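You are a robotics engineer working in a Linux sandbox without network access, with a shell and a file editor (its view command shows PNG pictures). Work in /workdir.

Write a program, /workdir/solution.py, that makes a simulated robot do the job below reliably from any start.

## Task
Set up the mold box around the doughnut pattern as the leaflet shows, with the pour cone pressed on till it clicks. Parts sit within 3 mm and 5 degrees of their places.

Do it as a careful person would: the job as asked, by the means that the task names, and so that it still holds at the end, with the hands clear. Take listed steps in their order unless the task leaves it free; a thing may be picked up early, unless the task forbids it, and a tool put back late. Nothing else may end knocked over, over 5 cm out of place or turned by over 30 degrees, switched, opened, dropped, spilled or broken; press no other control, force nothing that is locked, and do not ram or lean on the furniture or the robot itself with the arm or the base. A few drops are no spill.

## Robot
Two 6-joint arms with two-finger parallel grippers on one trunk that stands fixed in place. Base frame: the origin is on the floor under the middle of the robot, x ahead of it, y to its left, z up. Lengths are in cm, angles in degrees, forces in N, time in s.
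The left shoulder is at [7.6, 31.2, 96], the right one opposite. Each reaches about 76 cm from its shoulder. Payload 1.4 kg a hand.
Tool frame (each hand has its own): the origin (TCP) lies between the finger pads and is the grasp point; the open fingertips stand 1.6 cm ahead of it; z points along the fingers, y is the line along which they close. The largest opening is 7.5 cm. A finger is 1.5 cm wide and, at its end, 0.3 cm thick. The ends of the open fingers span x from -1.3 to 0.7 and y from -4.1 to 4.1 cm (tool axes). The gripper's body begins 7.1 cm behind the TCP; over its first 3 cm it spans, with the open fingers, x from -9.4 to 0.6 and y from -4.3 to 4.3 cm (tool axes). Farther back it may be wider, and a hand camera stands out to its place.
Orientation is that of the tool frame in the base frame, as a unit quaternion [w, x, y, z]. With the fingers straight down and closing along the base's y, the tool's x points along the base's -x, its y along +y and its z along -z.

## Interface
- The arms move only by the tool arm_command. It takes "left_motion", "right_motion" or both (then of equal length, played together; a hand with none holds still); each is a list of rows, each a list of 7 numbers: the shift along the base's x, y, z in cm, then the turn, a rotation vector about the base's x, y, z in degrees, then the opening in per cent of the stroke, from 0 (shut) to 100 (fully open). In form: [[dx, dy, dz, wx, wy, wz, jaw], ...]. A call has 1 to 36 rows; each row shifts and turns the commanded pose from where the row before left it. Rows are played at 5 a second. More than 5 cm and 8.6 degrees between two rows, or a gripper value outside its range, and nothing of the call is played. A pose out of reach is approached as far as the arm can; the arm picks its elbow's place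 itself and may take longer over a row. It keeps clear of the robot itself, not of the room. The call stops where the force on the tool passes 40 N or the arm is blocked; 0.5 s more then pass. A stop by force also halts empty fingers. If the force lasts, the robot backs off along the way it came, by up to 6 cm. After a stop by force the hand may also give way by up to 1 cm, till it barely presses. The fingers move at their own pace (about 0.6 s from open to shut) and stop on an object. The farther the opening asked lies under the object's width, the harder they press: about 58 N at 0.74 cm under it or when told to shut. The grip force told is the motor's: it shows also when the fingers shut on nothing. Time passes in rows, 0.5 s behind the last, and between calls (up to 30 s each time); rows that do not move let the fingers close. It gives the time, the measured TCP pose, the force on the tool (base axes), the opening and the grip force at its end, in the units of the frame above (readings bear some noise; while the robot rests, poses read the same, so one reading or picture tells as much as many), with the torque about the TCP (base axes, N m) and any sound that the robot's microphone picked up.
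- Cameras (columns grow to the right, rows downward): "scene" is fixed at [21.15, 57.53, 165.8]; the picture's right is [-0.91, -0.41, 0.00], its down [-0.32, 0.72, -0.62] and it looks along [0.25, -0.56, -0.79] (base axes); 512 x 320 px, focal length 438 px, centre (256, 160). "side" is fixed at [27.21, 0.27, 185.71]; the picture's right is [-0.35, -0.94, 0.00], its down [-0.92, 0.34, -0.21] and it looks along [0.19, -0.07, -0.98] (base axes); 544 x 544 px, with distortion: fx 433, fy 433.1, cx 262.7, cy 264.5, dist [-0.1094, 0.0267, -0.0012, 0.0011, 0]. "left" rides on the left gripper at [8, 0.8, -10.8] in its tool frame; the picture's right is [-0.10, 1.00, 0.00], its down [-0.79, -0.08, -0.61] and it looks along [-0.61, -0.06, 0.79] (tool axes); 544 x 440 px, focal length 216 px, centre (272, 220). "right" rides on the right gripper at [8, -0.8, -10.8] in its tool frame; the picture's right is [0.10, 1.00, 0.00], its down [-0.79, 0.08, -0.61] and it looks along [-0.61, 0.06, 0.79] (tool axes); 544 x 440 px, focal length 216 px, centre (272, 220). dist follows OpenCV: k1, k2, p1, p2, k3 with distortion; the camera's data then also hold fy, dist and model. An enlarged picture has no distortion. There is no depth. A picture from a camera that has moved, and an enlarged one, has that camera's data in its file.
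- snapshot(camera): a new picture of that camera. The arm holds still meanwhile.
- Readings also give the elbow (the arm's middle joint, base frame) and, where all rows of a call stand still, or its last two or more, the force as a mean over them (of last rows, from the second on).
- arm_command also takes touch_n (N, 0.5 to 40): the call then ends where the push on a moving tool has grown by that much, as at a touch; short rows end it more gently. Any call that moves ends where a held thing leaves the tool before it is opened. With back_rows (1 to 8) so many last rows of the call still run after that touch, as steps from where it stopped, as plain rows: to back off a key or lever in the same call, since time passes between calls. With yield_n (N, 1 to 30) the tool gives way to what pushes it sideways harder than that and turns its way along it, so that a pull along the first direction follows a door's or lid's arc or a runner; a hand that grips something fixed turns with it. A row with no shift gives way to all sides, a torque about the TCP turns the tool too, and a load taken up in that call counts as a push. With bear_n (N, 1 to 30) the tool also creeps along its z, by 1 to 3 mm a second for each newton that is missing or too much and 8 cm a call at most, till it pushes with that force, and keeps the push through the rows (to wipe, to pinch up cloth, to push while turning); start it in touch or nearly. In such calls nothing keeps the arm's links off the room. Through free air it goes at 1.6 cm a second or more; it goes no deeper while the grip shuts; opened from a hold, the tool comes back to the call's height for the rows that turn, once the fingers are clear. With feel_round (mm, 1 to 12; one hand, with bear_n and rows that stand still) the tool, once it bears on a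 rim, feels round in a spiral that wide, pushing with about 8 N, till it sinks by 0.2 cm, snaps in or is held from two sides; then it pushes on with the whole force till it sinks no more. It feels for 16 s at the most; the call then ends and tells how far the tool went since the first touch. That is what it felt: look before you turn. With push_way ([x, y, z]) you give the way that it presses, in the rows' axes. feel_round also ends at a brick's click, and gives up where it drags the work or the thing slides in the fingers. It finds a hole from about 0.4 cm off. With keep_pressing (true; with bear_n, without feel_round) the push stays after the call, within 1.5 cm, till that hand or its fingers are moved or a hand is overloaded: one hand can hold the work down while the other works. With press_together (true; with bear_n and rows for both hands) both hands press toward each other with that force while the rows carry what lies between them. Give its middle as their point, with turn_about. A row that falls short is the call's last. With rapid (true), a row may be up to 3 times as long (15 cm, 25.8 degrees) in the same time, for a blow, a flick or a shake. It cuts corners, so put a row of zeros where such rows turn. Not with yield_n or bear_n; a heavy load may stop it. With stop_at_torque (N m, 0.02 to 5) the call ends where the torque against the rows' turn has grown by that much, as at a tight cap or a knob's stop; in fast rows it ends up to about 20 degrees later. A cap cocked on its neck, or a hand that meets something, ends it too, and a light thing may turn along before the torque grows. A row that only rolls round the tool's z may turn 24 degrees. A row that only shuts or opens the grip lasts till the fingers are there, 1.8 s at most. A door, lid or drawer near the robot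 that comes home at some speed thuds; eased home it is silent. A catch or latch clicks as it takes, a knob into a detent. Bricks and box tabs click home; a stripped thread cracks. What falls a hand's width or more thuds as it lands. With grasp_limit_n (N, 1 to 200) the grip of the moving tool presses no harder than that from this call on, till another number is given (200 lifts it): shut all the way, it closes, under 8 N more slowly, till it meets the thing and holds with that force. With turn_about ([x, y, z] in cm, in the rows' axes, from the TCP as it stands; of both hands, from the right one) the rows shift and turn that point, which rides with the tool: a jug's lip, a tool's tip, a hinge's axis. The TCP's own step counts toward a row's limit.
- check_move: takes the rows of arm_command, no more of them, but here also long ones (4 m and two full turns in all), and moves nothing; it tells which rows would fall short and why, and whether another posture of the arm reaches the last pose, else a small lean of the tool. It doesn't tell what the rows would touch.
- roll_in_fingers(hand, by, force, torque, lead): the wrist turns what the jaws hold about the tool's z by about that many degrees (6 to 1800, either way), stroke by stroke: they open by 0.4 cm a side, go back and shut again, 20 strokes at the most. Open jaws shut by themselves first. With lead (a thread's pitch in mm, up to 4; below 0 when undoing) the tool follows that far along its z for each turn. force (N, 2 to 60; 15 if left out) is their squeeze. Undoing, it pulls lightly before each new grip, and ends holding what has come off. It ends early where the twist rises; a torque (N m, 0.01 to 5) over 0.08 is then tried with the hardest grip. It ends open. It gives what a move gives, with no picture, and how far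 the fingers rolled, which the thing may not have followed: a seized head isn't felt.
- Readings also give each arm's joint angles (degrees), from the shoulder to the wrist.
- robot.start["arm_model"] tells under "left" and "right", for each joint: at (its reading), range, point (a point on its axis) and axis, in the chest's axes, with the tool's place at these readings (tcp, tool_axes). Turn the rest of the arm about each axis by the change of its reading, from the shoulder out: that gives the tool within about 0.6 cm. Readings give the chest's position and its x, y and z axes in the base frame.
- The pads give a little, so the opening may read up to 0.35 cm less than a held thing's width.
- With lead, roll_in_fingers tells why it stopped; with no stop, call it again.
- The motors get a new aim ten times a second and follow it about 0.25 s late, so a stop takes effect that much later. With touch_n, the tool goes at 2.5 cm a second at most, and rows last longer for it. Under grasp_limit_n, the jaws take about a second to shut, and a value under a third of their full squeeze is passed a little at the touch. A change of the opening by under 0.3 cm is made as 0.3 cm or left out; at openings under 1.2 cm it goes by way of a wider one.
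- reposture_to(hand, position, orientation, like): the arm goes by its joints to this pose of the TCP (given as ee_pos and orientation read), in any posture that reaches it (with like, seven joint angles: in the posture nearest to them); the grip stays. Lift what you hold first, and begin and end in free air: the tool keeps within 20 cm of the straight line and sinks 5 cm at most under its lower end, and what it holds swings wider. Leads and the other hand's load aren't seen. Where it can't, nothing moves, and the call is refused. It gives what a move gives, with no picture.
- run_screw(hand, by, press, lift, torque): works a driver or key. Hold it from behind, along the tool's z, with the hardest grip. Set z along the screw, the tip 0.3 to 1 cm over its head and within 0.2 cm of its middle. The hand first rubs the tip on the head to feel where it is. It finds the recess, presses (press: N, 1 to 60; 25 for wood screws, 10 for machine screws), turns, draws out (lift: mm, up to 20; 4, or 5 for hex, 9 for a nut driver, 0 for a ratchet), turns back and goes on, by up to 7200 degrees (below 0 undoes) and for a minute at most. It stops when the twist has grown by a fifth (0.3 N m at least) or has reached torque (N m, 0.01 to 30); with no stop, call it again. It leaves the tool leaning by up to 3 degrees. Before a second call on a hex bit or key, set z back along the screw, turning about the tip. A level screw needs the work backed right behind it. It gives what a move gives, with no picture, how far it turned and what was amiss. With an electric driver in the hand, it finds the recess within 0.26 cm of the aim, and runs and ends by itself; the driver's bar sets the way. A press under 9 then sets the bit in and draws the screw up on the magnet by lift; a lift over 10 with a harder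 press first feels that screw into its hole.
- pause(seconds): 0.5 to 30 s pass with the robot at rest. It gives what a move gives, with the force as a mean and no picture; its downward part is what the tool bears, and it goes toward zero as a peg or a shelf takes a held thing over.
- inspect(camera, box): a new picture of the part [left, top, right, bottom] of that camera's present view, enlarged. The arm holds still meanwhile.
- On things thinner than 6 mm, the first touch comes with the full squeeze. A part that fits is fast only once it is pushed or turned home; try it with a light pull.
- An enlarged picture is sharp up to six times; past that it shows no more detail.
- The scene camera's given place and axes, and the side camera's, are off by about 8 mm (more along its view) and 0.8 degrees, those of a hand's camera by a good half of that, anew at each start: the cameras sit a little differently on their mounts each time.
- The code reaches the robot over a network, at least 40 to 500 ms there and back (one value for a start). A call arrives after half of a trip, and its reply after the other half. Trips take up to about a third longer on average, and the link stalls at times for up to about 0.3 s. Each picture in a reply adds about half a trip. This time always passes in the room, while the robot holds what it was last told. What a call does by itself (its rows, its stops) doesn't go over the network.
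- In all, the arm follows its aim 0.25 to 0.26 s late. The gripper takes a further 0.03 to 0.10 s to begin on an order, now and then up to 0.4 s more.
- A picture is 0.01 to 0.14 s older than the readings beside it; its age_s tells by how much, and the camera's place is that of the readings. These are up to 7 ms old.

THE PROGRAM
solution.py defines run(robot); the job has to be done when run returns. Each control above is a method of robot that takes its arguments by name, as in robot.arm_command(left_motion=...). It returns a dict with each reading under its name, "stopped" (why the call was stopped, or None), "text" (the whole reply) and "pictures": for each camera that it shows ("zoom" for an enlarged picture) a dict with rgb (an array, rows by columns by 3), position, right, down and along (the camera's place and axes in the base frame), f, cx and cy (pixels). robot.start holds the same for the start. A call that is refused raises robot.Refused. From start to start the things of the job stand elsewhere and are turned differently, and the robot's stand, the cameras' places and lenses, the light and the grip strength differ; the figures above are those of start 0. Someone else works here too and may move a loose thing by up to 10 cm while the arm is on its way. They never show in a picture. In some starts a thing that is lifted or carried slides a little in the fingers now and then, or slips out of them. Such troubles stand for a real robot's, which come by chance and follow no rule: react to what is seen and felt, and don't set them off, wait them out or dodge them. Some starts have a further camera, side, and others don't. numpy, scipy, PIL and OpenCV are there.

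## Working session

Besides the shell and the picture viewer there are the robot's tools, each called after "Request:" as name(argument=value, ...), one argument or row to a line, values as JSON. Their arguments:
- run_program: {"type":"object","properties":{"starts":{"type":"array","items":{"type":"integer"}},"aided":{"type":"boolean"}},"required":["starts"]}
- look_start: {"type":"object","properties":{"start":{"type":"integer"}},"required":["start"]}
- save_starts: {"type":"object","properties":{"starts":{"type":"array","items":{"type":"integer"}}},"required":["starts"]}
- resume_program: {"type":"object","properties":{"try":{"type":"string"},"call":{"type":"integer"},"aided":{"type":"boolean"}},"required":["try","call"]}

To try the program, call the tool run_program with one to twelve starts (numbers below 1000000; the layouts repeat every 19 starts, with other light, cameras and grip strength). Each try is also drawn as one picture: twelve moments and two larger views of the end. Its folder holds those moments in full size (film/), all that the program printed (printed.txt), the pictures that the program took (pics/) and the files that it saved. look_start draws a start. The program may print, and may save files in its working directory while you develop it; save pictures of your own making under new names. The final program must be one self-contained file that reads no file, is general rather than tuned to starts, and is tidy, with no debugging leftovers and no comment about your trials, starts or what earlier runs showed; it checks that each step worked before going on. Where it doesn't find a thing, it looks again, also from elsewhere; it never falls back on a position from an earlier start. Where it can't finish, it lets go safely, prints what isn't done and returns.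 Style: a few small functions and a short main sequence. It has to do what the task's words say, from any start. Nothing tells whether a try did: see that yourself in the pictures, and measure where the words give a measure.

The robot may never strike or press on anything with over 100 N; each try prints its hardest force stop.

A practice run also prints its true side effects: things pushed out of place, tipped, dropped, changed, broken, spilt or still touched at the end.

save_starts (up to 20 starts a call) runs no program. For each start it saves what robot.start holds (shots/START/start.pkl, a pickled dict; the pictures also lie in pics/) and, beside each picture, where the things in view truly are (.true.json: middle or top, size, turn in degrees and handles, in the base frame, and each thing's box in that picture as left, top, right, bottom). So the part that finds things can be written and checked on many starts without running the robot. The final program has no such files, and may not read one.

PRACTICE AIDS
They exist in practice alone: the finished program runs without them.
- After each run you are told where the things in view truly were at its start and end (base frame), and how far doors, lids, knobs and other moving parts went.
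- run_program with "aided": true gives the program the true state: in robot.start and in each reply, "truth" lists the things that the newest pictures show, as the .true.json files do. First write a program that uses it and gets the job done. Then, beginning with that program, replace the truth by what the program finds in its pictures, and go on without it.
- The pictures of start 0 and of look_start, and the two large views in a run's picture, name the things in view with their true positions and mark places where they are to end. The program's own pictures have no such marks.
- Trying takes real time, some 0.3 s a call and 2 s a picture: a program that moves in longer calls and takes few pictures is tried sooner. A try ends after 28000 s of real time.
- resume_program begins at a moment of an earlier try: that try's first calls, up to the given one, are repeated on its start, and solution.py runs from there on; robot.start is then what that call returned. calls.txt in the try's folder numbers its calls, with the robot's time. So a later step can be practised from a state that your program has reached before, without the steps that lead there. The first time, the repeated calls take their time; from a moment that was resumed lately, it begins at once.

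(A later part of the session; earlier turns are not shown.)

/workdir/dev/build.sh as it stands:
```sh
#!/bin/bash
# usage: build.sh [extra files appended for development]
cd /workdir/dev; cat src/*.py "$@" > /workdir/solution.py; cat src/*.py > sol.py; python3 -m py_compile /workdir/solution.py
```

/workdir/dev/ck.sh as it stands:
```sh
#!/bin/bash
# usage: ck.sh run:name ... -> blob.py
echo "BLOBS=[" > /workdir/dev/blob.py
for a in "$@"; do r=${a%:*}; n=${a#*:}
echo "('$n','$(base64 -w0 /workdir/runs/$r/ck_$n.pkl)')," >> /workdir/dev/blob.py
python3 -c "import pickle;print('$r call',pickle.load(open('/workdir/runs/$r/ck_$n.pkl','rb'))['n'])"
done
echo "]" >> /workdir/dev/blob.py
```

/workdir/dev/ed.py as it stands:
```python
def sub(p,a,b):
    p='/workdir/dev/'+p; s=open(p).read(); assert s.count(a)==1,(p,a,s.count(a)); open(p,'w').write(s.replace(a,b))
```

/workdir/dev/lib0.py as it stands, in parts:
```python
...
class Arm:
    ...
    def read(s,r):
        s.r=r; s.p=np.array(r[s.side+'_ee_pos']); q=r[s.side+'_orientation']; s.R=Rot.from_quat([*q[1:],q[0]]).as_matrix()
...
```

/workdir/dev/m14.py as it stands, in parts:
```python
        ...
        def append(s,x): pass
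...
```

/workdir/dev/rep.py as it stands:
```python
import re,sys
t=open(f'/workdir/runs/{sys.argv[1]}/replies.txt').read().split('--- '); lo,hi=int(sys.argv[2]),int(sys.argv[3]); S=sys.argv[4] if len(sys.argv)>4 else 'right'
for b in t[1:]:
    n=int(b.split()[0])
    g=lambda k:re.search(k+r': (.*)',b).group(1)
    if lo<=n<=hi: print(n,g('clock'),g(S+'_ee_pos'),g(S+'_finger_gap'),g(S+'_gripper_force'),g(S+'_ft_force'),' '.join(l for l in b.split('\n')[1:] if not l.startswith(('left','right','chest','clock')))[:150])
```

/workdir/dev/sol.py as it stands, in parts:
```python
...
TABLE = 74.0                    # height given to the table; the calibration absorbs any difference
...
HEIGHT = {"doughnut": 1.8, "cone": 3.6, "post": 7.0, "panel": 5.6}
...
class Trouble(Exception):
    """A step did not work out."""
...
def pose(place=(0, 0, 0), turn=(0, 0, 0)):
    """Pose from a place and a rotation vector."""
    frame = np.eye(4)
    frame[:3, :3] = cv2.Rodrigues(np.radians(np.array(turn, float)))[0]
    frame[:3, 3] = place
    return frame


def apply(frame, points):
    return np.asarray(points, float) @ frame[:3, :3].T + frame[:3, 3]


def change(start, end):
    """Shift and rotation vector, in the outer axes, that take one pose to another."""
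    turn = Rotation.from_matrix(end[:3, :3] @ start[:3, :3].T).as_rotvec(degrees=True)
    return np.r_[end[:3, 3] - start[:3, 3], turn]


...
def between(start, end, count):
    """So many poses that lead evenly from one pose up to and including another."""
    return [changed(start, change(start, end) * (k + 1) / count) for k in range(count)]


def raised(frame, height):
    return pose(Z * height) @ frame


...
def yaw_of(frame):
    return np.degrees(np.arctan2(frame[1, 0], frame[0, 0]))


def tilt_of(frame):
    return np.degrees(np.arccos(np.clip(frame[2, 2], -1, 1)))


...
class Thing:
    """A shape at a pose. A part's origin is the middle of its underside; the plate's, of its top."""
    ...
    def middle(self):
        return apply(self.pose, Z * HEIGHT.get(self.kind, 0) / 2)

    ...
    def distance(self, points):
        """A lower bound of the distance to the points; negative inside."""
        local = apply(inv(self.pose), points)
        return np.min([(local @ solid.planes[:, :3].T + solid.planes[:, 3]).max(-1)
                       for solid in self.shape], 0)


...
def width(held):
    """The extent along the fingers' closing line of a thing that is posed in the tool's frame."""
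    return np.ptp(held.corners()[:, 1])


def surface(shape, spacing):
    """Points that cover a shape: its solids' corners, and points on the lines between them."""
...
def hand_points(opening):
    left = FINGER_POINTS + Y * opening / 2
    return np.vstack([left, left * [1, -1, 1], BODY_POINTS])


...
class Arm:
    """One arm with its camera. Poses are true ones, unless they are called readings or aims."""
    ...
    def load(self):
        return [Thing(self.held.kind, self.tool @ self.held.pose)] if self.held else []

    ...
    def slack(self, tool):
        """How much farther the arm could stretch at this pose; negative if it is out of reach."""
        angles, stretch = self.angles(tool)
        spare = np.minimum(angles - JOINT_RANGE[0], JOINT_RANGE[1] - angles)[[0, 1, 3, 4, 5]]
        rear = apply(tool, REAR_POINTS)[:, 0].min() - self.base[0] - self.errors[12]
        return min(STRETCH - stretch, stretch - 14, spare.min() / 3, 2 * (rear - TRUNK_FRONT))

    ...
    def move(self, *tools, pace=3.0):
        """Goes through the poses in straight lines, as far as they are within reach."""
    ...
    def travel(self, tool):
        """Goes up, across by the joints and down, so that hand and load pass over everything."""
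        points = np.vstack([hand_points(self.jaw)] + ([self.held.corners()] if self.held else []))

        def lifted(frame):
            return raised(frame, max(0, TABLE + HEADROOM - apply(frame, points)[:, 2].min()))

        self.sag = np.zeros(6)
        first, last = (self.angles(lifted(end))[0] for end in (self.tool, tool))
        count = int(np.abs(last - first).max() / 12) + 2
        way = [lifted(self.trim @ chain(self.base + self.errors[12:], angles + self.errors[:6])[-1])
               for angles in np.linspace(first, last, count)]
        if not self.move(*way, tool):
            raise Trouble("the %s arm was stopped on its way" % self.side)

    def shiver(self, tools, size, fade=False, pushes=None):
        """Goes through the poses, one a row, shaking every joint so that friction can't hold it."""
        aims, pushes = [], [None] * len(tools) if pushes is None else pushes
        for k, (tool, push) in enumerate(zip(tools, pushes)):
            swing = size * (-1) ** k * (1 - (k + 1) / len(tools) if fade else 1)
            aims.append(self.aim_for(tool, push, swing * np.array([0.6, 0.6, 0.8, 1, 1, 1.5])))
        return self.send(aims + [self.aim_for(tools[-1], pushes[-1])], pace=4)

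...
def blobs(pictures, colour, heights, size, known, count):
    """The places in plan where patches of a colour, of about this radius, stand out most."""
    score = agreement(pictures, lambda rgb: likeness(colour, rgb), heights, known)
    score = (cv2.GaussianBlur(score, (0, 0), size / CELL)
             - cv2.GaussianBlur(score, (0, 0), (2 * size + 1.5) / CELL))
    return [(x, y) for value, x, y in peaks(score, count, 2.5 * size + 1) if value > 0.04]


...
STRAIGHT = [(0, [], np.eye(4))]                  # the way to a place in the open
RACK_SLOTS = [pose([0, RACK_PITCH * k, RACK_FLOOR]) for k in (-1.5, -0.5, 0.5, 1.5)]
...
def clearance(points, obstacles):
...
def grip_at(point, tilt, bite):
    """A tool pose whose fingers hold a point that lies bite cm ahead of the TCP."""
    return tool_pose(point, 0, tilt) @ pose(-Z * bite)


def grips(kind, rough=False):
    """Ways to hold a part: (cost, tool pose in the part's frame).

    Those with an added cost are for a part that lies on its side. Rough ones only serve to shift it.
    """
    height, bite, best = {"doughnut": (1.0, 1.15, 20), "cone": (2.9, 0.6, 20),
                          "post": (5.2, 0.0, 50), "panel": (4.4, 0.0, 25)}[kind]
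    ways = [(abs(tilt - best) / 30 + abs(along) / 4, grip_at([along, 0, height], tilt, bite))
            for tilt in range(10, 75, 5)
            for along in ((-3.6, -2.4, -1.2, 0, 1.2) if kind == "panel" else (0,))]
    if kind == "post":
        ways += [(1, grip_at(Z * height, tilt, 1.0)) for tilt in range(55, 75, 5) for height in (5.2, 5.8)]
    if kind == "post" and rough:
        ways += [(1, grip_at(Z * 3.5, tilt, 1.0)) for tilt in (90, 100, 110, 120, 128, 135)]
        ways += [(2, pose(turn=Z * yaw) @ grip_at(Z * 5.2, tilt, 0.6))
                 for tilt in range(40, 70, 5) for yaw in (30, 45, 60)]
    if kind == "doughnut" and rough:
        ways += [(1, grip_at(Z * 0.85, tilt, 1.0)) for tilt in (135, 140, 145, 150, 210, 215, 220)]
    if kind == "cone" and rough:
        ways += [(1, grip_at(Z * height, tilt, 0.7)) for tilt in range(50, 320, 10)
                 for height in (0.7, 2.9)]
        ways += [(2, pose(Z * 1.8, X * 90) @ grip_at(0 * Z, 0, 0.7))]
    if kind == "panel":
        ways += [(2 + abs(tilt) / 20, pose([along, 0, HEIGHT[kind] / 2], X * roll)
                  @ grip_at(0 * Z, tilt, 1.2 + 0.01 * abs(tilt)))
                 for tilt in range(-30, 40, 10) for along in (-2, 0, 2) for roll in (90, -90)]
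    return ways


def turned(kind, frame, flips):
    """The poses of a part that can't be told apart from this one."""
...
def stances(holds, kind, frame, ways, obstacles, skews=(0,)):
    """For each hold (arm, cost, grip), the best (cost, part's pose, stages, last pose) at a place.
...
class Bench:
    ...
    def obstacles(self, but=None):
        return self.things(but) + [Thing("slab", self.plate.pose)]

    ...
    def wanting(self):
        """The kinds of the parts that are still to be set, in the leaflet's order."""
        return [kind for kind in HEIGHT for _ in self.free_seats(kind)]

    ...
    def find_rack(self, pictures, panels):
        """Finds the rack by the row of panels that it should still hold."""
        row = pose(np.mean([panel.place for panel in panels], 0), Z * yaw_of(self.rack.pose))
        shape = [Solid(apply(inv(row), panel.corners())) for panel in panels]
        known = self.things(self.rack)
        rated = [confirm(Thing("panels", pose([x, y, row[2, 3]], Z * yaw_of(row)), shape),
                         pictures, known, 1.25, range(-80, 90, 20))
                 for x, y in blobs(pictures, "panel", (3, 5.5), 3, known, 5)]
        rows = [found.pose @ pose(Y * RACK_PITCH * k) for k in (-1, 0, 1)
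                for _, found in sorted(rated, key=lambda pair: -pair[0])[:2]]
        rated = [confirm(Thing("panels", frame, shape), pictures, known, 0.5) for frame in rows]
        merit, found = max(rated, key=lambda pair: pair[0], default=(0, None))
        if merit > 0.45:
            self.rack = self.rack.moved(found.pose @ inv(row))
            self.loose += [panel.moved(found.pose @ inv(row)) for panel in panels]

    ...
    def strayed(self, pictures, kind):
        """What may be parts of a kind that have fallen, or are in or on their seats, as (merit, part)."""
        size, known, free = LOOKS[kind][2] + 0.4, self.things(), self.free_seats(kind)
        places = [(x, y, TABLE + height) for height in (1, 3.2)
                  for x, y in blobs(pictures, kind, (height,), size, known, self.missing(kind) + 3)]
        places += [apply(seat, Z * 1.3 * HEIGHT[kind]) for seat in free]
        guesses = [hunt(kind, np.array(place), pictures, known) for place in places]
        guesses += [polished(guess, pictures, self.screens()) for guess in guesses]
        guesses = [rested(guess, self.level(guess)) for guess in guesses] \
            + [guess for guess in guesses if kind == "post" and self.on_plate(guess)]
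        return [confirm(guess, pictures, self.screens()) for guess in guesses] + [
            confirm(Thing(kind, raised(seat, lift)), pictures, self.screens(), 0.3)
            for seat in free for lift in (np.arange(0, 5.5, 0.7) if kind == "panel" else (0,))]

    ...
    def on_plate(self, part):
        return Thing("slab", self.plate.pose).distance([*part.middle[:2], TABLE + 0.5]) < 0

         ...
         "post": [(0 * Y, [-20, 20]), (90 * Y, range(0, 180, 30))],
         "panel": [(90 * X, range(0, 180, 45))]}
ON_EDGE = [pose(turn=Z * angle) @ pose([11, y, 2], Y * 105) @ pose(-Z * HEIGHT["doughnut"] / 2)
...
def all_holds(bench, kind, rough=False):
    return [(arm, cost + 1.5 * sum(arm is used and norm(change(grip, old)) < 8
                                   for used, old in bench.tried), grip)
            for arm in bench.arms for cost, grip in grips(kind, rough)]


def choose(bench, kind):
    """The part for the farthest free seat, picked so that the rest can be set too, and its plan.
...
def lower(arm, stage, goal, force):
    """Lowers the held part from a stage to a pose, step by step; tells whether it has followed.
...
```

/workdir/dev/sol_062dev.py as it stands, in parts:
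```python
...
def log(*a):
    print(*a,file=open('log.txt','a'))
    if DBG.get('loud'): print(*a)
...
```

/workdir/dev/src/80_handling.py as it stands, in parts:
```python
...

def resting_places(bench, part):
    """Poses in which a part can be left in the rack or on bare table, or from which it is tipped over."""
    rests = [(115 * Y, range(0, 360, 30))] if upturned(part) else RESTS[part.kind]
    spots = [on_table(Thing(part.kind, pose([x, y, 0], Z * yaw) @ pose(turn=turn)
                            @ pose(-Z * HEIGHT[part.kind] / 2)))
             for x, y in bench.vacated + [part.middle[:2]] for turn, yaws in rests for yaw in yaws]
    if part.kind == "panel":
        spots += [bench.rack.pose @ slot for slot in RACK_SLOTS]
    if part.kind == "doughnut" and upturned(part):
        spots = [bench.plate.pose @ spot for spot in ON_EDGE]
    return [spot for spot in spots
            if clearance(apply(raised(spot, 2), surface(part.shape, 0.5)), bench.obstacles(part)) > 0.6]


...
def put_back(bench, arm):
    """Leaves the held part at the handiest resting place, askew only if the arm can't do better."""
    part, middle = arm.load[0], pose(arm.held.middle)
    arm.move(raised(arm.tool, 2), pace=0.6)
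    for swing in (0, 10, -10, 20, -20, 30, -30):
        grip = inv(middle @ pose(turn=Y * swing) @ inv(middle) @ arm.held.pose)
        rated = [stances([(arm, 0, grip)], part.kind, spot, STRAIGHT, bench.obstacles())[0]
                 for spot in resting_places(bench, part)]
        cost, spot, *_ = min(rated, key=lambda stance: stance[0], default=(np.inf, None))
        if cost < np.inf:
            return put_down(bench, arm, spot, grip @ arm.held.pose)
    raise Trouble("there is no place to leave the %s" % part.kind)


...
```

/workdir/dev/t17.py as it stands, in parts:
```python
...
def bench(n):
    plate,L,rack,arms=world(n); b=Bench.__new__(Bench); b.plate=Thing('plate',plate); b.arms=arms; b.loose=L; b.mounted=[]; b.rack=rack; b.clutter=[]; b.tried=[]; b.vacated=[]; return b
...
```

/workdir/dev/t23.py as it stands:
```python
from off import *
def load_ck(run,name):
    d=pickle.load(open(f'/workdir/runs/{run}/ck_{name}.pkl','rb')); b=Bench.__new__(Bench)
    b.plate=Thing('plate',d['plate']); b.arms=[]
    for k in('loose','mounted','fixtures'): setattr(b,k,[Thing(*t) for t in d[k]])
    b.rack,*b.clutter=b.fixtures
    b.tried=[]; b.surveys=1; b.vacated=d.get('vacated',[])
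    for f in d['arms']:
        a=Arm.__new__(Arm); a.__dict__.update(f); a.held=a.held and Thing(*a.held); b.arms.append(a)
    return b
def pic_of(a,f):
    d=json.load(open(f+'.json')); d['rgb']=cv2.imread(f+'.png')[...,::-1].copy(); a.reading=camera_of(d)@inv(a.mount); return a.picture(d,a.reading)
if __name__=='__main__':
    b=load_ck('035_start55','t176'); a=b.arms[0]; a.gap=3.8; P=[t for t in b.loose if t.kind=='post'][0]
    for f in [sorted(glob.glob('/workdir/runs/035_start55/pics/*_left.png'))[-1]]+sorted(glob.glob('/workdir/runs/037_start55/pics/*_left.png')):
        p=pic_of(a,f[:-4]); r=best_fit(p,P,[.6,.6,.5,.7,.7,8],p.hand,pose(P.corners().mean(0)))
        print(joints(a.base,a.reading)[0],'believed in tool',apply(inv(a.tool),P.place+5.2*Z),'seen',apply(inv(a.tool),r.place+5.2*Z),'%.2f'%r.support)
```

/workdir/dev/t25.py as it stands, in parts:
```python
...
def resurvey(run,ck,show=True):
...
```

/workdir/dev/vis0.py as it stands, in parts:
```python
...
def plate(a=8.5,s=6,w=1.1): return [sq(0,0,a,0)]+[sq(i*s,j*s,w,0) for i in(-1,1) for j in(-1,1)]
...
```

```bash
cd /workdir/dev; cut -c1-290 /workdir/runs/065_start116/log.txt | sed "s/'size': \[10.9, 0.5, 5.6\], //"
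```

```text
  merits [0.9]
survey 3 7 [('panel', array([36.6,  5.7, 74.2]), 90)]
#541 panel l0.3 t25 a0 h-29>-3 [57. 19.]>[47. -2.]
  seen (array([ 0.16, -0.31,  0.04]), '0.91')
  seen (array([0.06, 0.03, 0.03]), '0.90')
    align set_in 0.3 [-0.2  0.  -0.3  0.1 -0.  -0.2]
    align take_aim 0.12 [ 0.2  0.2 -0.   0.1 -0.1  0.2]
   TRUTH aim believed [ 0.24  6.63 10.02] zaxis [-0.06  0.32  0.95] yaw 0.5 true [0.29 6.64 9.9 ] yaw 0.2613246434085381 {'tilt': 19, 'foot_top_z': [83.1, 89.1]} posts [[-6.02, -6.02], [6.02, 6.07], [-5.99, 5.99], [5.99, -6.04]]
   TRUTH start believed [0.4  6.15 8.33] zaxis [-0.04  0.32  0.95] yaw -0.0 true [0.49 6.18 8.2 ] yaw 0.3859440303888122 {'tilt': 19, 'foot_top_z': [81.5, 87.3]} posts 
   TRUTH entered believed [1.09 5.72 7.95] zaxis [-0.09  0.03  1.  ] yaw -0.5 true [1.07 5.53 8.1 ] yaw -0.37565603807587467 {'tilt': 5, 'foot_top_z': [81.0, 87.6]} posts 
  entered [ 1.34 -0.37  5.17] False
    align take_aim 0.12 [-0.1 -0.1  0.  -0.1  0.1 -0. ]
   TRUTH aim believed [0.06 6.31 9.26] zaxis [-0.03  0.31  0.95] yaw 0.3 true [0.19 6.26 9.1 ] yaw 0.3859440303888122 {'tilt': 18, 'foot_top_z': [82.5, 88.2]} posts [[-6.01, -6.01], [6.01, 6.01], [-6.01, 6.01], [6.01, -6.01]]
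   TRUTH start believed [0.26 6.23 8.32] zaxis [-0.04  0.32  0.95] yaw 0.2 true [0.29 6.17 8.2 ] yaw 0.3859440303888122 {'tilt': 19, 'foot_top_z': [81.5, 87.3]} posts 
   TRUTH entered believed [0.82 5.25 8.02] zaxis [-0.08  0.05  1.  ] yaw -1.0 true [0.84 5.09 8.1 ] yaw -0.6140559696111878 {'tilt': 5, 'foot_top_z': [81.1, 87.5]} posts 
  entered [ 1.24 -0.98  5.23] False
    align take_aim 0.12 [-0. -0.  0. -0.  0. -0.]
   TRUTH aim believed [0.34 6.38 9.55] zaxis [-0.04  0.31  0.95] yaw 0.2 true [0.39 6.37 9.4 ] yaw 0.3859440303888122 {'tilt': 18, 'foot_top_z': [82.8, 88.5]} posts [[-6.01, -6.01], [6.01, 6.01], [-6.01, 6.01], [6.01, -6.01]]
   TRUTH start believed [0.54 6.19 8.32] zaxis [-0.04  0.31  0.95] yaw -0.1 true [0.59 6.18 8.2 ] yaw -0.6140559696111878 {'tilt': 18, 'foot_top_z': [81.5, 87.3]} posts 
   TRUTH entered believed [0.98 5.22 8.05] zaxis [-0.08  0.05  1.  ] yaw -0.9 true [1.04 5.   8.1 ] yaw -0.6140559696111878 {'tilt': 5, 'foot_top_z': [81.1, 87.5]} posts 
  entered [ 1.2  -0.91  5.26] False
    align take_aim 0.12 [ 0.1  0.1  0.   0.  -0.   0.1]
   TRUTH aim believed [0.27 6.52 9.45] zaxis [-0.03  0.3   0.95] yaw 0.3 true [0.38 6.57 9.4 ] yaw 0.3859440303888122 {'tilt': 18, 'foot_top_z': [82.7, 88.4]} posts [[-6.01, -6.01], [6.01, 6.01], [-6.01, 6.01], [6.01, -6.01]]
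```

```bash
cd /workdir/dev; cat > t51.py <<'E'
import pickle,sys,numpy as np,re
from sol import *
np.set_printoptions(precision=2,suppress=True,linewidth=200)
for r in sys.argv[1:]:
    S=pickle.load(open(f'/workdir/runs/{r}/sends.pkl','rb'))
    T=[b for b in open(f'/workdir/runs/{r}/replies.txt').read().split('--- ')[1:]]
    halts=[int(b.split()[0]) for b in T if 'out of reach' in b or 'stopped' in b.lower()]
    print(r,'halts',halts[:3],len(halts))
    for side in('left','right'):
        D=np.array([change(x[2],x[3]) for x in S if x[0]==side and x[3][2,3]>86])
        n=len(D)//4
        print('  ',side,*[np.median(D[k*n:(k+1)*n],0).round(1) for k in range(4)])
E
python3 t51.py 064_start116 065_start116 062_start116 062_start113 062_start105 062_start111 062_start112; grep -i -m3 'stop' /workdir/runs/062_start113/replies.txt | cut -c1-300
```

```text
064_start116 halts [] 0
   left [-0.1  0.2 -0.4 -0.4 -1.1  0.5] [-0.1  0.2 -0.4 -0.3 -1.   0.6] [ 0.   0.1 -0.4 -0.6 -0.8  0.6] [ 0.1  0.2 -0.4 -1.  -0.1  0.5]
   right [ 0.1  0.1  0.4 -0.2  0.2  0. ] [ 0.1  0.2  0.3 -0.1  0.2  0. ] [ 0.1  0.2  0.4 -0.1  0.1 -0.1] [ 0.1  0.2  0.3 -0.1  0.2 -0. ]
065_start116 halts [] 0
   left [ 0.4 -0.2  0.3 -2.9 -3.5 -2. ] [ 0.4 -0.2  0.2 -2.7 -3.8 -1.7] [ 0.5 -0.2  0.2 -3.1 -3.5 -1.4] [ 0.4 -0.2  0.3 -2.2 -3.9 -1.9]
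   right [ 0.1  0.1  0.4 -0.2  0.1 -0.1] [ 0.1  0.1  0.3 -0.2  0.2  0. ] [ 0.1  0.1  0.3 -0.1  0.   0.2] [ 0.1  0.1  0.3 -0.2  0.1  0. ]
062_start116 halts [383, 384, 396] 43
   left [-0.1  0.  -0.2 -0.1 -0.   0.1] [-0.   0.1 -0.  -0.2 -0.4  0.1] [-0.  -0.   0.1 -0.   0.1  0.1] [ 0.   0.1  0.2 -0.2  0.2  0.1]
   right [ 0.1  0.  -0.  -0.1 -0.1  0. ] [ 0.1  0.1  0.3 -0.2  0.1 -0. ] [ 0.2  0.2  0.2 -0.2  0.1  0.1] [ 0.2  0.2  0.2 -0.1 -0.   0.1]
062_start113 halts [217] 1
   left [-0.1  0.  -0.1  0.   0.3  0. ] [ 0.1  0.   0.3  0.1 -0.4  0.1] [ 0.2 -0.   0.5 -0.4 -0.5  0.1] [ 0.3 -0.   0.5 -0.2 -0.7 -0. ]
   right [-0.  -0.  -0.1 -0.1  0.1  0.1] [ 0.  -0.3 -0.1 -0.2  0.2 -0.4] [ 0.  -0.3 -0.1 -0.3  0.2 -0.4] [ 0.1 -0.2  0.  -0.3  0.2 -0.3]
062_start105 halts [] 0
   left [-0.  -0.  -0.1  0.   0.1  0.1] [-0.   0.1  0.1  0.2  0.2  0.1] [-0.1  0.2  0.1  0.2  0.2 -0.1] [-0.   0.1  0.   0.1  0.1  0. ]
   right [-0. -0. -0.  0.  0.  0.] [-0.  -0.   0.1 -0.1  0.1 -0. ] [ 0.1 -0.1  0.1  0.1 -0.   0. ] [ 0.1 -0.1  0.   0.  -0.   0.1]
062_start111 halts [] 0
   left [ 0.   0.1 -0.1 -0.1  0.1 -0. ] [ 0.3  0.  -0.1 -0.8 -0.5  0.4] [ 0.3  0.1 -0.2 -0.5 -0.8  0.5] [ 0.4  0.1 -0.2 -0.3 -1.1  0.4]
   right [ 0.   0.1 -0.1  0.1  0.1  0. ] [ 0.1 -0.  -0.1  0.1  0.  -0.1] [-0.  -0.1 -0.1 -0.   0.1  0. ] [ 0.1 -0.1  0.1  0.  -0.  -0. ]
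062_start112 halts [151] 1
   left [ 0.1 -0.  -0.1  0.1  0.2 -0. ] [ 0.1  0.   0.   0.   0.2 -0. ] [ 0.1  0.1 -0.   0.   0.2  0. ] [ 0.1 -0.  -0.   0.1  0.1  0. ]
   right [ 0.  0. -0.  0. -0.  0.] [ 0.  0. -0. -0.  0. -0.] [ 0.1 -0.  -0.6 -0.1  0.2 -0.2] [ 0.2 -0.1 -0.7 -0.   0.4 -0.4]
stops so far: 1, the hardest at 40 N
stopped in row 8 (left hand): the force on the tool passed its limit at 40 N (the readings are from after the stop); the commanded pose is now the measured one
stops so far: 1, the hardest at 40 N
```

```bash
cd /workdir/dev; python3 - <<'E'
from ed import sub
sub('src/40_arm.py','''        """Goes up, across by the joints and down, so that hand and load pass over everything."""
''','''        """Goes up, across by the joints and down, so that hand and load pass over everything.

        The robot's aim drifts from the sum of the rows; at rest in free air, the reading tells it.
        """
''')
sub('src/40_arm.py','''            raise Trouble("the %s arm was stopped on its way" % self.side)
''','''            raise Trouble("the %s arm was stopped on its way" % self.side)
        self.shiver([tool] * 12, 0.7, fade=True)
        self.aim = between(self.aim, self.reading, 2)[0]
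''')
sub('src/70_bench.py','''                 for x, y in blobs(pictures, "panel", (3, 5.5), 3, known, 5)]
''','''                 for x, y in [row[:2, 3], *blobs(pictures, "panel", (3, 5.5), 3, known, 5)]]
''')
sub('src/70_bench.py','''            + [guess for guess in guesses if kind == "post" and self.on_plate(guess)]
''','''            + [guess for guess in guesses if kind == "post" and self.on_plate(guess)] \\
            + [Thing(kind, self.rack.pose @ slot) for slot in RACK_SLOTS if kind == "panel"]
''')
E
cat src/*.py > sol.py; cat > t52.py <<'E'
from t49 import *
sol.confirm=_c
if __name__=='__main__':
    for a in sys.argv[1:]:
        b,_=resurvey(*a.split(':')); print('   ',[(t.kind,t.middle.round(1),round(yaw_of(t.pose))) for t in b.loose])
E
sed -i 's/^from t49 import \*/from t49 import *\nfrom t49 import _c/' t52.py
(OMP_NUM_THREADS=1 python3 t52.py 062_start112:s265 062_start112:s473 061_start103:s265 > a.out 2>&1 &) ; OMP_NUM_THREADS=1 python3 t52.py 063_start116:s692 2>&1 | tail -5; sleep 100; cat a.out
```

```text
063_start116 47s [46.87 -7.88 76.2 ] -3 [3, 8] 2 7 []
    [('panel', array([53.7, 11.5, 77.3]), -28), ('panel', array([ 46.7, -13.7,  79.7]), 178)]
062_start112 37s [52.17  6.58 76.2 ] 0 [7, 8] 7 3 []
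    [('panel', array([53.7, 23. , 77.3]), 28), ('panel', array([52. , 26.2, 77.3]), 28), ('panel', array([50.4, 29.4, 77.3]), 28), ('panel', array([48.7, 32.5, 77.3]), 28), ('post', array([62.3, 18.7, 77.5]), 41), ('post', array([ 42.7, -14.4,  77.5]), -15), ('post', array([65.9,  3.6, 77.5]), 65)]
062_start112 40s [51.98  6.66 76.2 ] 0 [8, 8] 7 3 [('post', array([  6.8, -15.3,  -1.2]), 90, array([-0.98, -0.21,  0.  ]))]
    [('panel', array([53.7, 22.3, 77.3]), 30), ('panel', array([51.9, 25.5, 77.3]), 30), ('panel', array([50.1, 28.6, 77.3]), 30), ('panel', array([48.3, 31.7, 77.3]), 30), ('post', array([62.4, 18.7, 77.5]), 48), ('post', array([65.7,  3.8, 77.5]), -16), ('post', array([58.7, -8.7, 75. ]), -78)]
061_start103 36s [52.98  4.3  76.2 ] -3 [8, 8] 5 5 [('post', array([-6. , -5.4,  3.1]), 173, array([-0.12, -0.02, -0.99]))]
    [('panel', array([42.2, 18.7, 77.3]), -25), ('panel', array([43.8, 22. , 77.3]), -25), ('panel', array([45.3, 25.3, 77.3]), -25), ('panel', array([46.8, 28.5, 77.3]), -25), ('post', array([47. , -1.1, 79.3]), 179)]
```

```bash
cd /workdir/dev; grep -E '^survey|TROUBLE' /workdir/runs/062_start112/log.txt | cut -c1-150; ./ck.sh 062_start116:t459 062_start112:t467; ./build.sh debug.py m2.py blob.py m1.py
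```

```text
survey 10 0 []
TROUBLE 151 the post slipped out of the fingers
survey 8 2 []
TROUBLE 264 the post was not seen in its seat
survey 7 2 []
TROUBLE 467 the post did not go in
survey 8 2 [('post', array([58.7, -8.7, 75. ]), 90), ('post', array([58.2,  0.6, 79.6]), 178)]
survey 0 10 []
062_start116 call 459
062_start112 call 467
```

Request:
resume_program(
  try="062_start116",
  call=459,
)

```text
start 116: the program ran to its end; ended at 2986 s after 587 calls; force stops 0; side effects: none; picture: runs/066_start116/film.png
truly, at the start (base frame, cm): doughnut pattern middle [42.0, -29.6, 74.9], turned 135.0 degrees; corner post middle [51.9, -33.7, 77.5], turned 177.0 degrees; corner post middle [37.6, -38.8, 77.5], turned -33.0 degrees; corner post middle [32.7, -15.4, 77.5], turned 12.0 degrees; corner post middle [46.7, -41.2, 77.5], turned -86.0 degrees; mold panel middle [57.7, 17.6, 77.3], turned -30.0 degrees; mold panel middle [56.0, 14.5, 77.3], turned -30.0 degrees; mold panel middle [54.2, 11.4, 77.3], turned -30.0 degrees; mold panel middle [52.4, 8.2, 77.3], turned -30.0 degrees; pour cone middle [64.0, -33.5, 75.8], turned -81.0 degrees; display sign middle [44.8, 46.2, 83.5], turned 180.0 degrees; sign rest middle [44.8, 46.5, 75.0], turned -90.0 degrees; letter a block middle [36.8, -51.0, 75.6], turned -90.0 degrees; letter c block middle [36.8, -58.5, 75.6], turned -90.0 degrees; tube lid middle [35.8, 56.0, 74.7], turned 180.0 degrees; tube lid middle [44.6, 56.0, 74.7], turned 180.0 degrees
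truly, at the end (base frame, cm): doughnut pattern middle [47.5, -8.9, 77.1], turned 163.0 degrees; corner post middle [41.2, -14.7, 78.3], turned 178.0 degrees; corner post middle [53.7, -3.1, 78.3], turned -2.0 degrees; corner post middle [41.7, -2.7, 78.3], turned 88.0 degrees; corner post middle [53.2, -15.2, 78.3], turned -92.0 degrees; mold panel middle [57.5, 17.3, 77.3], turned -28.0 degrees; mold panel middle [52.6, 3.6, 75.3], turned -22.0 degrees; mold panel middle [47.8, -2.9, 79.0], turned -2.0 degrees; mold panel middle [53.5, -9.3, 79.0], turned -93.0 degrees; pour cone middle [47.5, -8.9, 79.8], turned -24.0 degrees; display sign middle [44.8, 46.2, 83.5], turned 180.0 degrees; letter a block middle [36.8, -51.0, 75.6], turned -90.0 degrees; letter c block middle [36.8, -58.5, 75.6], turned -90.0 degrees; letter m block middle [45.3, -51.0, 75.6], turned -90.0 degrees; sign rest middle [44.8, 46.5, 75.0], turned -90.0 degrees; tube lid middle [35.8, 56.0, 74.7], turned 180.0 degrees
#608 Setback: the panel is not where it was.
#696 Setback: the panel is out of reach.
#785 Setback: the panel is out of reach.
#874 Setback: the panel is out of reach.
#954 Setback: the panel is out of reach.
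#1044 Setback: the panel is out of reach.
dev stop
```

```bash
cd /workdir/dev; cut -c1-200 /workdir/runs/066_start116/log.txt | head -40; python3 rep.py 066_start116 459 485 left | cut -c1-200
```

```text
    align take_aim 0.12 [ 0.3 -0.1  0.2 -0.3 -0.1  0.5]
  letgo z 79.09
  merits [0.9]
survey 3 7 []
#567 panel l0.5 t25 a0 h-29>-3 [54. 12.]>[47. -2.]
  seen (array([-0.39, -0.03,  0.04]), '0.89')
  seen (array([0.02, 0.01, 0.08]), '0.89')
    align set_in 0.3 [ 0.   0.  -0.1  0.  -0.1  0. ]
    align take_aim 0.12 [-0.1 -0.   0.  -0.1  0.  -0.1]
  entered [-0.21  0.15  4.94] True
  letgo z 76.49
  seated (array([0.02, 0.04, 0.05]), '0.78')
#604 panel l1.5 t50 a0 h-29>-3 [53.  9.]>[ 47. -14.]
  seen None
TROUBLE 608 the panel is not where it was
  merits [0.95, 0.88]
survey 2 8 [('panel', array([52.6,  4.6, 75.3]), 113)]
TROUBLE 696 the panel is out of reach
  merits [0.86, 0.89]
survey 2 8 [('panel', array([52.8,  4.9, 75.5]), 68)]
TROUBLE 785 the panel is out of reach
  merits [0.92, 0.85]
survey 2 8 [('panel', array([52.8,  4.8, 75.4]), 112)]
TROUBLE 874 the panel is out of reach
  merits [0.92, 0.85]
survey 2 8 [('panel', array([52.8,  4.7, 75.3]), 69)]
TROUBLE 954 the panel is out of reach
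  merits [0.92, 0.86]
survey 2 8 [('panel', array([52.8,  4.5, 75.3]), 67)]
TROUBLE 1044 the panel is out of reach
460 1165.3 [41.74, 2.09, 85.72] 0.41 59.1 [-3.4, 1.2, -1.0] 
461 1170.0 [53.9, 8.84, 83.47] 0.41 59.0 [-0.5, -1.1, 1.2] 
462 1173.4 [53.98, 8.95, 83.31] 0.41 59.1 [1.5, -1.6, 0.3] 
463 1174.4 [53.89, 8.97, 82.72] 0.41 58.8 [-4.9, 1.2, 3.2] 
464 1177.8 [54.0, 9.01, 82.7] 0.41 59.4 [3.1, -1.2, 5.9] 
465 1181.2 [53.95, 8.79, 82.66] 0.41 59.1 [1.3, 0.6, 7.3] 
466 1184.6 [53.98, 8.87, 82.6] 0.41 58.8 [1.6, 0.2, 12.4] 
469 1189.3 [53.93, 8.86, 82.58] 0.41 58.9 [-3.3, 1.0, 11.4] 
470 1192.7 [53.95, 8.91, 82.53] 0.41 58.8 [0.7, -1.6, 15.0] 
471 1196.1 [54.01, 8.79, 82.47] 0.41 58.9 [0.5, -0.5, 18.6] 
472 1198.5 [54.92, 8.36, 81.57] 0.41 58.8 [-1.4, 0.5, 18.1] 
473 1200.5 [55.35, 7.93, 81.49] 0.41 59.0 [-3.1, 1.0, 12.5] 
474 1201.7 [54.5, 8.35, 80.35] 1.91 0.0 [-5.5, 2.6, -0.3] 
475 1203.2 [54.14, 8.48, 82.97] 1.91 0.1 [-3.2, 1.8, -1.6] 
476 1208.5 [30.03, 38.73, 101.96] 1.91 0.0 [2.8, 0.5, 0.9] 
477 1211.8 [29.8, 38.68, 101.85] 1.91 0.1 [-2.1, -0.6, -1.5] 
478 1216.5 [40.78, 7.29, 99.66] 7.51 0.0 [-2.7, 1.8, -2.1] 
479 1219.8 [40.99, 7.12, 99.52] 7.51 0.1 [-2.0, 2.4, -2.2] 
480 1223.2 [40.93, 7.16, 99.34] 7.51 0.0 [-1.4, -0.1, -2.2] 
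481 1226.6 [40.87, 7.03, 99.42] 7.51 0.1 [-0.6, 0.6, 0.6] 
482 1230.0 [40.68, 7.12, 99.29] 7.51 0.0 [2.8, -0.8, 1.2] 
485 1234.0 [44.68, 5.76, 96.44] 7.51 0.0 [1.2, -0.5, 1.2] 
```

View /workdir/runs/066_start116/film.png

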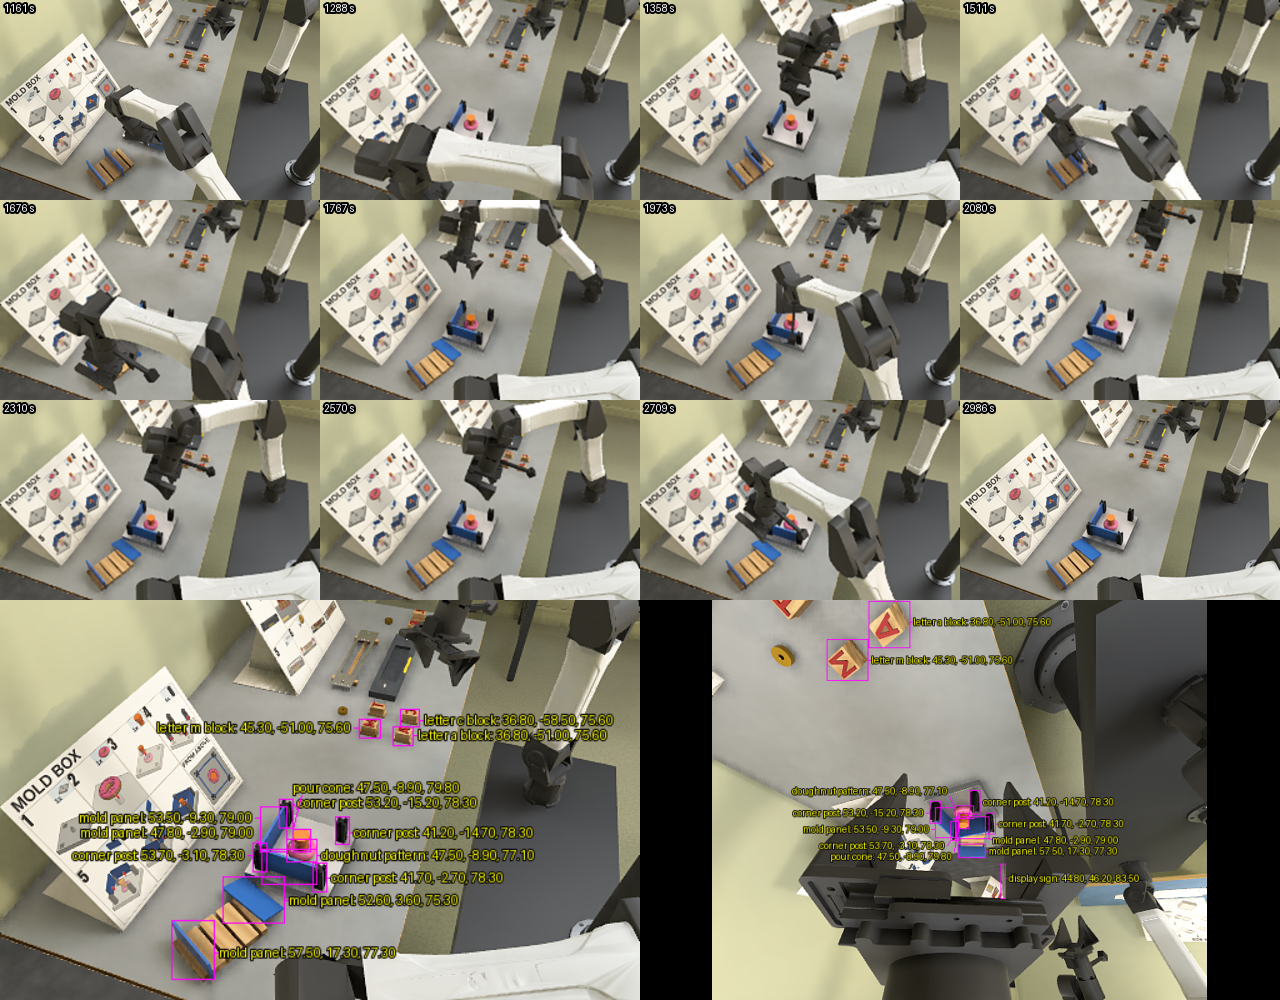

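```bash
cd /workdir/dev; python3 - <<'E'
from ed import sub
sub('src/60_planning.py','''                 for tilt in range(-30, 40, 10) for along in (-2, 0, 2) for roll in (90, -90)]
''','''                 for tilt in range(-30, 40, 10) for along in (-2, 0, 2) for roll in (90, -90)]
    if kind == "panel" and rough:
        ways += [(3, pose([along, 0, HEIGHT[kind] / 2], X * roll) @ grip_at(0 * Z, tilt, 0.25))
                 for tilt in (-10, 0, 10, 20) for along in (-2, 0, 2) for roll in (70, 110, -70, -110)]
''')
sub('src/80_handling.py','''         "panel": [(90 * X, range(0, 180, 45))]}''','''         "panel": [(90 * X, range(0, 180, 45)), (70 * X, range(0, 360, 45))]}''')
E
cat src/*.py > sol.py; cat > t53.py <<'E'
from t23 import *
import sys
for a in sys.argv[1:]:
    run,ck=a.split(':'); b=load_ck(run,ck); t0=time.time(); k=b.wanting()[0]
    part=[p for p in b.loose if p.kind==k and 5<tilt_of(p.pose)<175][0]; rough=all_holds(b,k,True)
    T=stances(rough,k,part.pose,STRAIGHT,b.obstacles(part),(0,8,-8)); print(a,part.middle,part.pose[:3,:3].round(2).tolist(),'takings',sum(t[0]<np.inf for t in T))
    best=[]
    for arm,c,g in rough:
        for f in turned(k,part.pose,True):
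            t=f@g
            if t[2,2]<0 and arm.slack(t)>.2:
                P=apply(t,hand_points(width(Thing(k,inv(g)))+1.8)); best.append((round(clearance(P,b.obstacles(part)),2),round(P[:,2].min()-74,2),min((round(o.distance(P).min(),2),o.kind) for o in b.obstacles(part)),c,arm.side))
    print(sorted(best,reverse=True)[:4])
    try: p,plan=choose(b,k); print('  ',plan.cost,plan.arm.side,plan.goal[:3,3],tilt_of(plan.goal),'%.0fs'%(time.time()-t0))
    except Trouble as e: print('  ',e)
E
OMP_NUM_THREADS=1 python3 t53.py 066_start116:t696 066_start116:t785 066_start116:t954
```

```text
066_start116:t696 [52.57  4.6  75.27] [[-0.92, 0.15, -0.35], [0.38, 0.36, -0.85], [0.0, -0.92, -0.39]] takings 0
[(np.float64(-0.26), np.float64(-0.26), (np.float64(-0.24), 'panel'), 3.5, 'right'), (np.float64(-0.26), np.float64(-0.26), (np.float64(-0.24), 'panel'), 3.5, 'right'), (np.float64(-0.26), np.float64(-0.26), (np.float64(-0.24), 'panel'), 3.5, 'left'), (np.float64(-0.26), np.float64(-0.26), (np.float64(-0.24), 'panel'), 3.5, 'left')]
   1.565289575606236 left [ 46.89 -13.64  76.2 ] 0.0 6s
066_start116:t785 [52.79  4.89 75.52] [[0.92, 0.14, 0.36], [-0.38, 0.34, 0.86], [0.0, -0.93, 0.37]] takings 0
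[(np.float64(-0.12), np.float64(-0.12), (np.float64(0.26), 'panel'), 3.5, 'right'), (np.float64(-0.12), np.float64(-0.12), (np.float64(0.26), 'panel'), 3.5, 'right'), (np.float64(-0.17), np.float64(-0.05), (np.float64(-0.17), 'panel'), 3.0, 'right'), (np.float64(-0.17), np.float64(-0.05), (np.float64(-0.17), 'panel'), 3.0, 'right')]
   1.5218680054315068 left [ 46.91 -13.53  76.2 ] 0.0 7s
066_start116:t954 [52.77  4.73 75.34] [[0.92, 0.15, 0.36], [-0.39, 0.34, 0.86], [0.0, -0.93, 0.37]] takings 0
[(np.float64(-0.21), np.float64(-0.13), (np.float64(-0.21), 'panel'), 3.5, 'right'), (np.float64(-0.21), np.float64(-0.13), (np.float64(-0.21), 'panel'), 3.5, 'right'), (np.float64(-0.21), np.float64(-0.13), (np.float64(-0.21), 'panel'), 3.5, 'left'), (np.float64(-0.21), np.float64(-0.13), (np.float64(-0.21), 'panel'), 3.5, 'left')]
   1.5171494818220717 left [ 46.85 -13.64  76.2 ] 0.0 6s
```

```bash
cd /workdir/dev; cat > t54.py <<'E'
from t23 import *
import sys,re
from multiprocessing import Pool
def go(run):
    ns=[l.split()[0][1:] for l in open(f'/workdir/runs/{run}/log.txt') if re.match(r'#\d+ panel',l)]
    b=load_ck(run,ns[1]); b.loose.pop(); out=run
    for name,F,halves,h in(('plate',raised(b.plate.pose,-2.2),(8.5,8.5),2.2),('rack',b.rack.pose,(7,4.5),1.7)):
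        out+=' '+name
        for ang in(0,90,180,270):
            lean=np.degrees(np.arcsin(h/4.8)); half=halves[ang//90%2]
            p=Thing('panel',F@pose(turn=Z*ang)@pose([0,half+4.8*np.cos(np.radians(lean))+.1,.25],X*(90-lean)))
            rough=all_holds(b,'panel',True); T=stances(rough,'panel',p.pose,STRAIGHT,b.obstacles(),(0,8,-8))
            old=sum(t[0]<np.inf and g[1]!=3 for t,g in zip(T,rough)); new=sum(t[0]<np.inf for t in T)-old
            out+=' %d/%d'%(old,new)
    return out
for t in Pool(2).imap(go,sys.argv[1:]): print(t)
E
OMP_NUM_THREADS=1 python3 t54.py 062_start105 062_start106 062_start107 062_start108 062_start110 062_start111
```

```text
062_start105 plate 0/0 0/0 0/0 0/0 rack 0/0 0/0 0/0 0/0
062_start106 plate 0/0 0/0 0/0 0/0 rack 0/0 0/0 0/0 0/0
062_start107 plate 0/0 0/0 0/0 0/0 rack 0/0 0/0 0/0 0/0
062_start108 plate 0/0 0/0 0/0 0/0 rack 0/0 0/0 0/0 0/0
062_start110 plate 0/0 0/0 0/0 0/0 rack 0/0 0/0 0/0 0/0
062_start111 plate 0/0 0/0 0/0 0/0 rack 0/0 0/0 0/0 0/0
```

```bash
cd /workdir/dev; python3 - <<'E'
from ed import sub
sub('src/60_planning.py','''    if kind == "panel" and rough:
        ways += [(3, pose([along, 0, HEIGHT[kind] / 2], X * roll) @ grip_at(0 * Z, tilt, 0.25))
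                 for tilt in (-10, 0, 10, 20) for along in (-2, 0, 2) for roll in (70, 110, -70, -110)]
''','')
sub('src/80_handling.py',''', (70 * X, range(0, 360, 45))]}''',''']}''')
E
cd /workdir/runs; for f in 0[3-6]*/printed.txt; do r=$(dirname $f); grep -H -E 'slipped|not where' $f | sed 's#/printed.txt##' ; done | cut -c1-90 | awk '{print}' | tail -50; ls | sed 's/_start.*//' | uniq -c | awk '$1>3' | tr '\n' ' '
```

```text
034_start37:TROUBLE #99 the cone is not where it was [np.float64(26.8), np.float64(7.7)]
035_start38:TROUBLE #220 the post is not where it was [10.7, 27.1]
035_start41:TROUBLE #174 the post slipped out of the fingers [27.0, 14.6]
035_start50:TROUBLE #99 the cone is not where it was [27.1, 7.7]
035_start50:TROUBLE #180 the cone slipped out of the fingers [13.3, 26.8]
035_start54:TROUBLE #172 the post slipped out of the fingers [27.1, 7.4]
041_start55:#263 Setback: the post slipped out of the fingers.
041_start55:#407 Setback: the post is not where it was.
041_start55:#601 Setback: the post is not where it was.
042_start55:    raise Trouble("the %s slipped out of the fingers" % kind)
042_start55:<run_path>.Trouble: the post slipped out of the fingers
043_start63:#80 Setback: the doughnut is not where it was.
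043_start64:#134 Setback: the post is not where it was.
043_start64:#219 Setback: the post is not where it was.
043_start71:#83 Setback: the doughnut slipped out of the fingers.
043_start72:Setback: the doughnut slipped out of the fingers.
043_start73:#75 Setback: the doughnut is not where it was.
043_start74:#198 Setback: the post is not where it was.
044_start76:#175 Setback: the post slipped out of the fingers.
044_start76:#254 Setback: the post is not where it was.
044_start77:#103 Setback: the cone is not where it was.
050_start81:#668 Setback: the panel is not where it was.
052_start72:#332 Setback: the doughnut slipped out of the fingers.
053_start79:#92 Setback: the doughnut slipped out of the fingers.
056_start82:#181 Setback: the doughnut is not where it was.
056_start82:#264 Setback: the doughnut is not where it was.
056_start82:#347 Setback: the doughnut is not where it was.
056_start82:#434 Setback: the doughnut is not where it was.
060_start72:#159 Setback: the doughnut is not where it was.
061_start100:#373 Setback: the base plate is not where it was.
061_start102:#95 Setback: the cone is not where it was.
061_start103:#348 Setback: the post is not where it was.
061_start103:#445 Setback: the post slipped out of the fingers.
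061_start94:#99 Setback: the cone is not where it was.
061_start96:#235 Setback: the post slipped out of the fingers.
062_start112:#151 Setback: the post slipped out of the fingers.
062_start114:#79 Setback: the doughnut is not where it was.
062_start114:#322 Setback: the post slipped out of the fingers.
063_start116:#980 Setback: the panel is not where it was.
066_start116:#608 Setback: the panel is not where it was.
      6 007       6 034      12 035      12 043      12 044      12 061      12 062 
```

```bash
cd /workdir/dev; python3 - <<'E'
from ed import sub
sub('src/80_handling.py','''def resting_places(bench, part):
''','''def roomy(bench, part, spots):
    """Those of the poses at which a part is clear of everything else."""
    points = surface(part.shape, 0.5)
    return [spot for spot in spots
            if clearance(apply(raised(spot, 2), points), bench.obstacles(part)) > 0.6]


def resting_places(bench, part):
''')
sub('src/80_handling.py','''    return [spot for spot in spots
            if clearance(apply(raised(spot, 2), surface(part.shape, 0.5)), bench.obstacles(part)) > 0.6]
''','''    return roomy(bench, part, spots)
''')
sub('src/80_handling.py','''    """Leaves the held part at the handiest resting place, askew only if the arm can't do better."""
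    part, middle = arm.load[0], pose(arm.held.middle)
    arm.move(raised(arm.tool, 2), pace=0.6)
    for swing in (0, 10, -10, 20, -20, 30, -30):
        grip = inv(middle @ pose(turn=Y * swing) @ inv(middle) @ arm.held.pose)
        rated = [stances([(arm, 0, grip)], part.kind, spot, STRAIGHT, bench.obstacles())[0]
                 for spot in resting_places(bench, part)]
''','''    """Leaves the held part at the handiest resting place; failing that, askew on bare table."""
    part, middle = arm.load[0], pose(arm.held.middle)
    arm.move(raised(arm.tool, 2), pace=0.6)
    bare = roomy(bench, part, [pose([x, y, TABLE], Z * yaw)
                               for x, y in bench.vacated for yaw in range(0, 180, 30)])
    options = [(bare, swing) for swing in (0, 10, -10, 20, -20, 30, -30)]
    for spots, swing in [(resting_places(bench, part), 0)] + options:
        grip = inv(middle @ pose(turn=Y * swing) @ inv(middle) @ arm.held.pose)
        rated = [stances([(arm, 0, grip)], part.kind, spot, STRAIGHT, bench.obstacles())[0]
                 for spot in spots]
''')
E
./ck.sh 062_start116:t459 062_start112:t467; ./build.sh debug.py m2.py blob.py m1.py; cat > t50.py <<'E'
from t23 import *
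import sys
sol.Arm.move=lambda *a,**k:None
sol.put_down=lambda b,arm,spot,askew:print('   ',spot[:3,3],round(yaw_of(spot)),round(tilt_of(spot)),'askew',round(tilt_of(askew)))
for a in sys.argv[1:]:
    run,ck=a.split(':'); b=load_ck(run,ck)
    for arm in b.arms:
        if arm.held:
            try: sol.put_back(b,arm)
            except Trouble as e: print(e,np.array(b.vacated))
E
OMP_NUM_THREADS=1 python3 t50.py 062_start116:t459 062_start112:t467 063_start116:t676
```

```text
062_start116 call 459
062_start112 call 467
    [ 32.42 -14.05  74.  ] 60 0 askew 0
    [ 42.5  -13.91  74.  ] 30 0 askew 10
    [52.06  9.21 74.5 ] -29 0 askew 0
```

Request:
resume_program(
  try="062_start116",
  call=459,
)

```text
start 116: the program ran to its end; ended at 2069 s after 326 calls; force stops 0; side effects: none; picture: runs/067_start116/film.png
truly, at the start (base frame, cm): doughnut pattern middle [42.0, -29.6, 74.9], turned 135.0 degrees; corner post middle [51.9, -33.7, 77.5], turned 177.0 degrees; corner post middle [37.6, -38.8, 77.5], turned -33.0 degrees; corner post middle [32.7, -15.4, 77.5], turned 12.0 degrees; corner post middle [46.7, -41.2, 77.5], turned -86.0 degrees; mold panel middle [57.7, 17.6, 77.3], turned -30.0 degrees; mold panel middle [56.0, 14.5, 77.3], turned -30.0 degrees; mold panel middle [54.2, 11.4, 77.3], turned -30.0 degrees; mold panel middle [52.4, 8.2, 77.3], turned -30.0 degrees; pour cone middle [64.0, -33.5, 75.8], turned -81.0 degrees; display sign middle [44.8, 46.2, 83.5], turned 180.0 degrees; sign rest middle [44.8, 46.5, 75.0], turned -90.0 degrees; letter a block middle [36.8, -51.0, 75.6], turned -90.0 degrees; letter c block middle [36.8, -58.5, 75.6], turned -90.0 degrees; tube lid middle [35.8, 56.0, 74.7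], turned 180.0 degrees; tube lid middle [44.6, 56.0, 74.7], turned 180.0 degrees
truly, at the end (base frame, cm): doughnut pattern middle [47.5, -8.9, 77.1], turned 163.0 degrees; corner post middle [41.2, -14.7, 78.3], turned 178.0 degrees; corner post middle [53.7, -3.1, 78.3], turned -2.0 degrees; corner post middle [41.7, -2.7, 78.3], turned 88.0 degrees; corner post middle [53.2, -15.1, 78.3], turned -92.0 degrees; mold panel middle [41.5, -8.7, 79.0], turned -92.0 degrees; mold panel middle [47.3, -14.9, 79.0], turned -2.0 degrees; mold panel middle [47.8, -2.9, 79.0], turned -3.0 degrees; mold panel middle [53.5, -9.1, 79.0], turned -92.0 degrees; pour cone middle [47.5, -8.9, 79.8], turned -24.0 degrees; display sign middle [44.8, 46.2, 83.5], turned 180.0 degrees; letter a block middle [36.8, -51.0, 75.6], turned -90.0 degrees; letter c block middle [36.8, -58.5, 75.6], turned -90.0 degrees; letter m block middle [45.3, -51.0, 75.6], turned -90.0 degrees; sign rest middle [44.8, 46.5, 75.0], turned -90.0 degrees; tube lid middle [35.8, 56.0, 74.7], turned 180.0 degrees
The mold box is set up.
```

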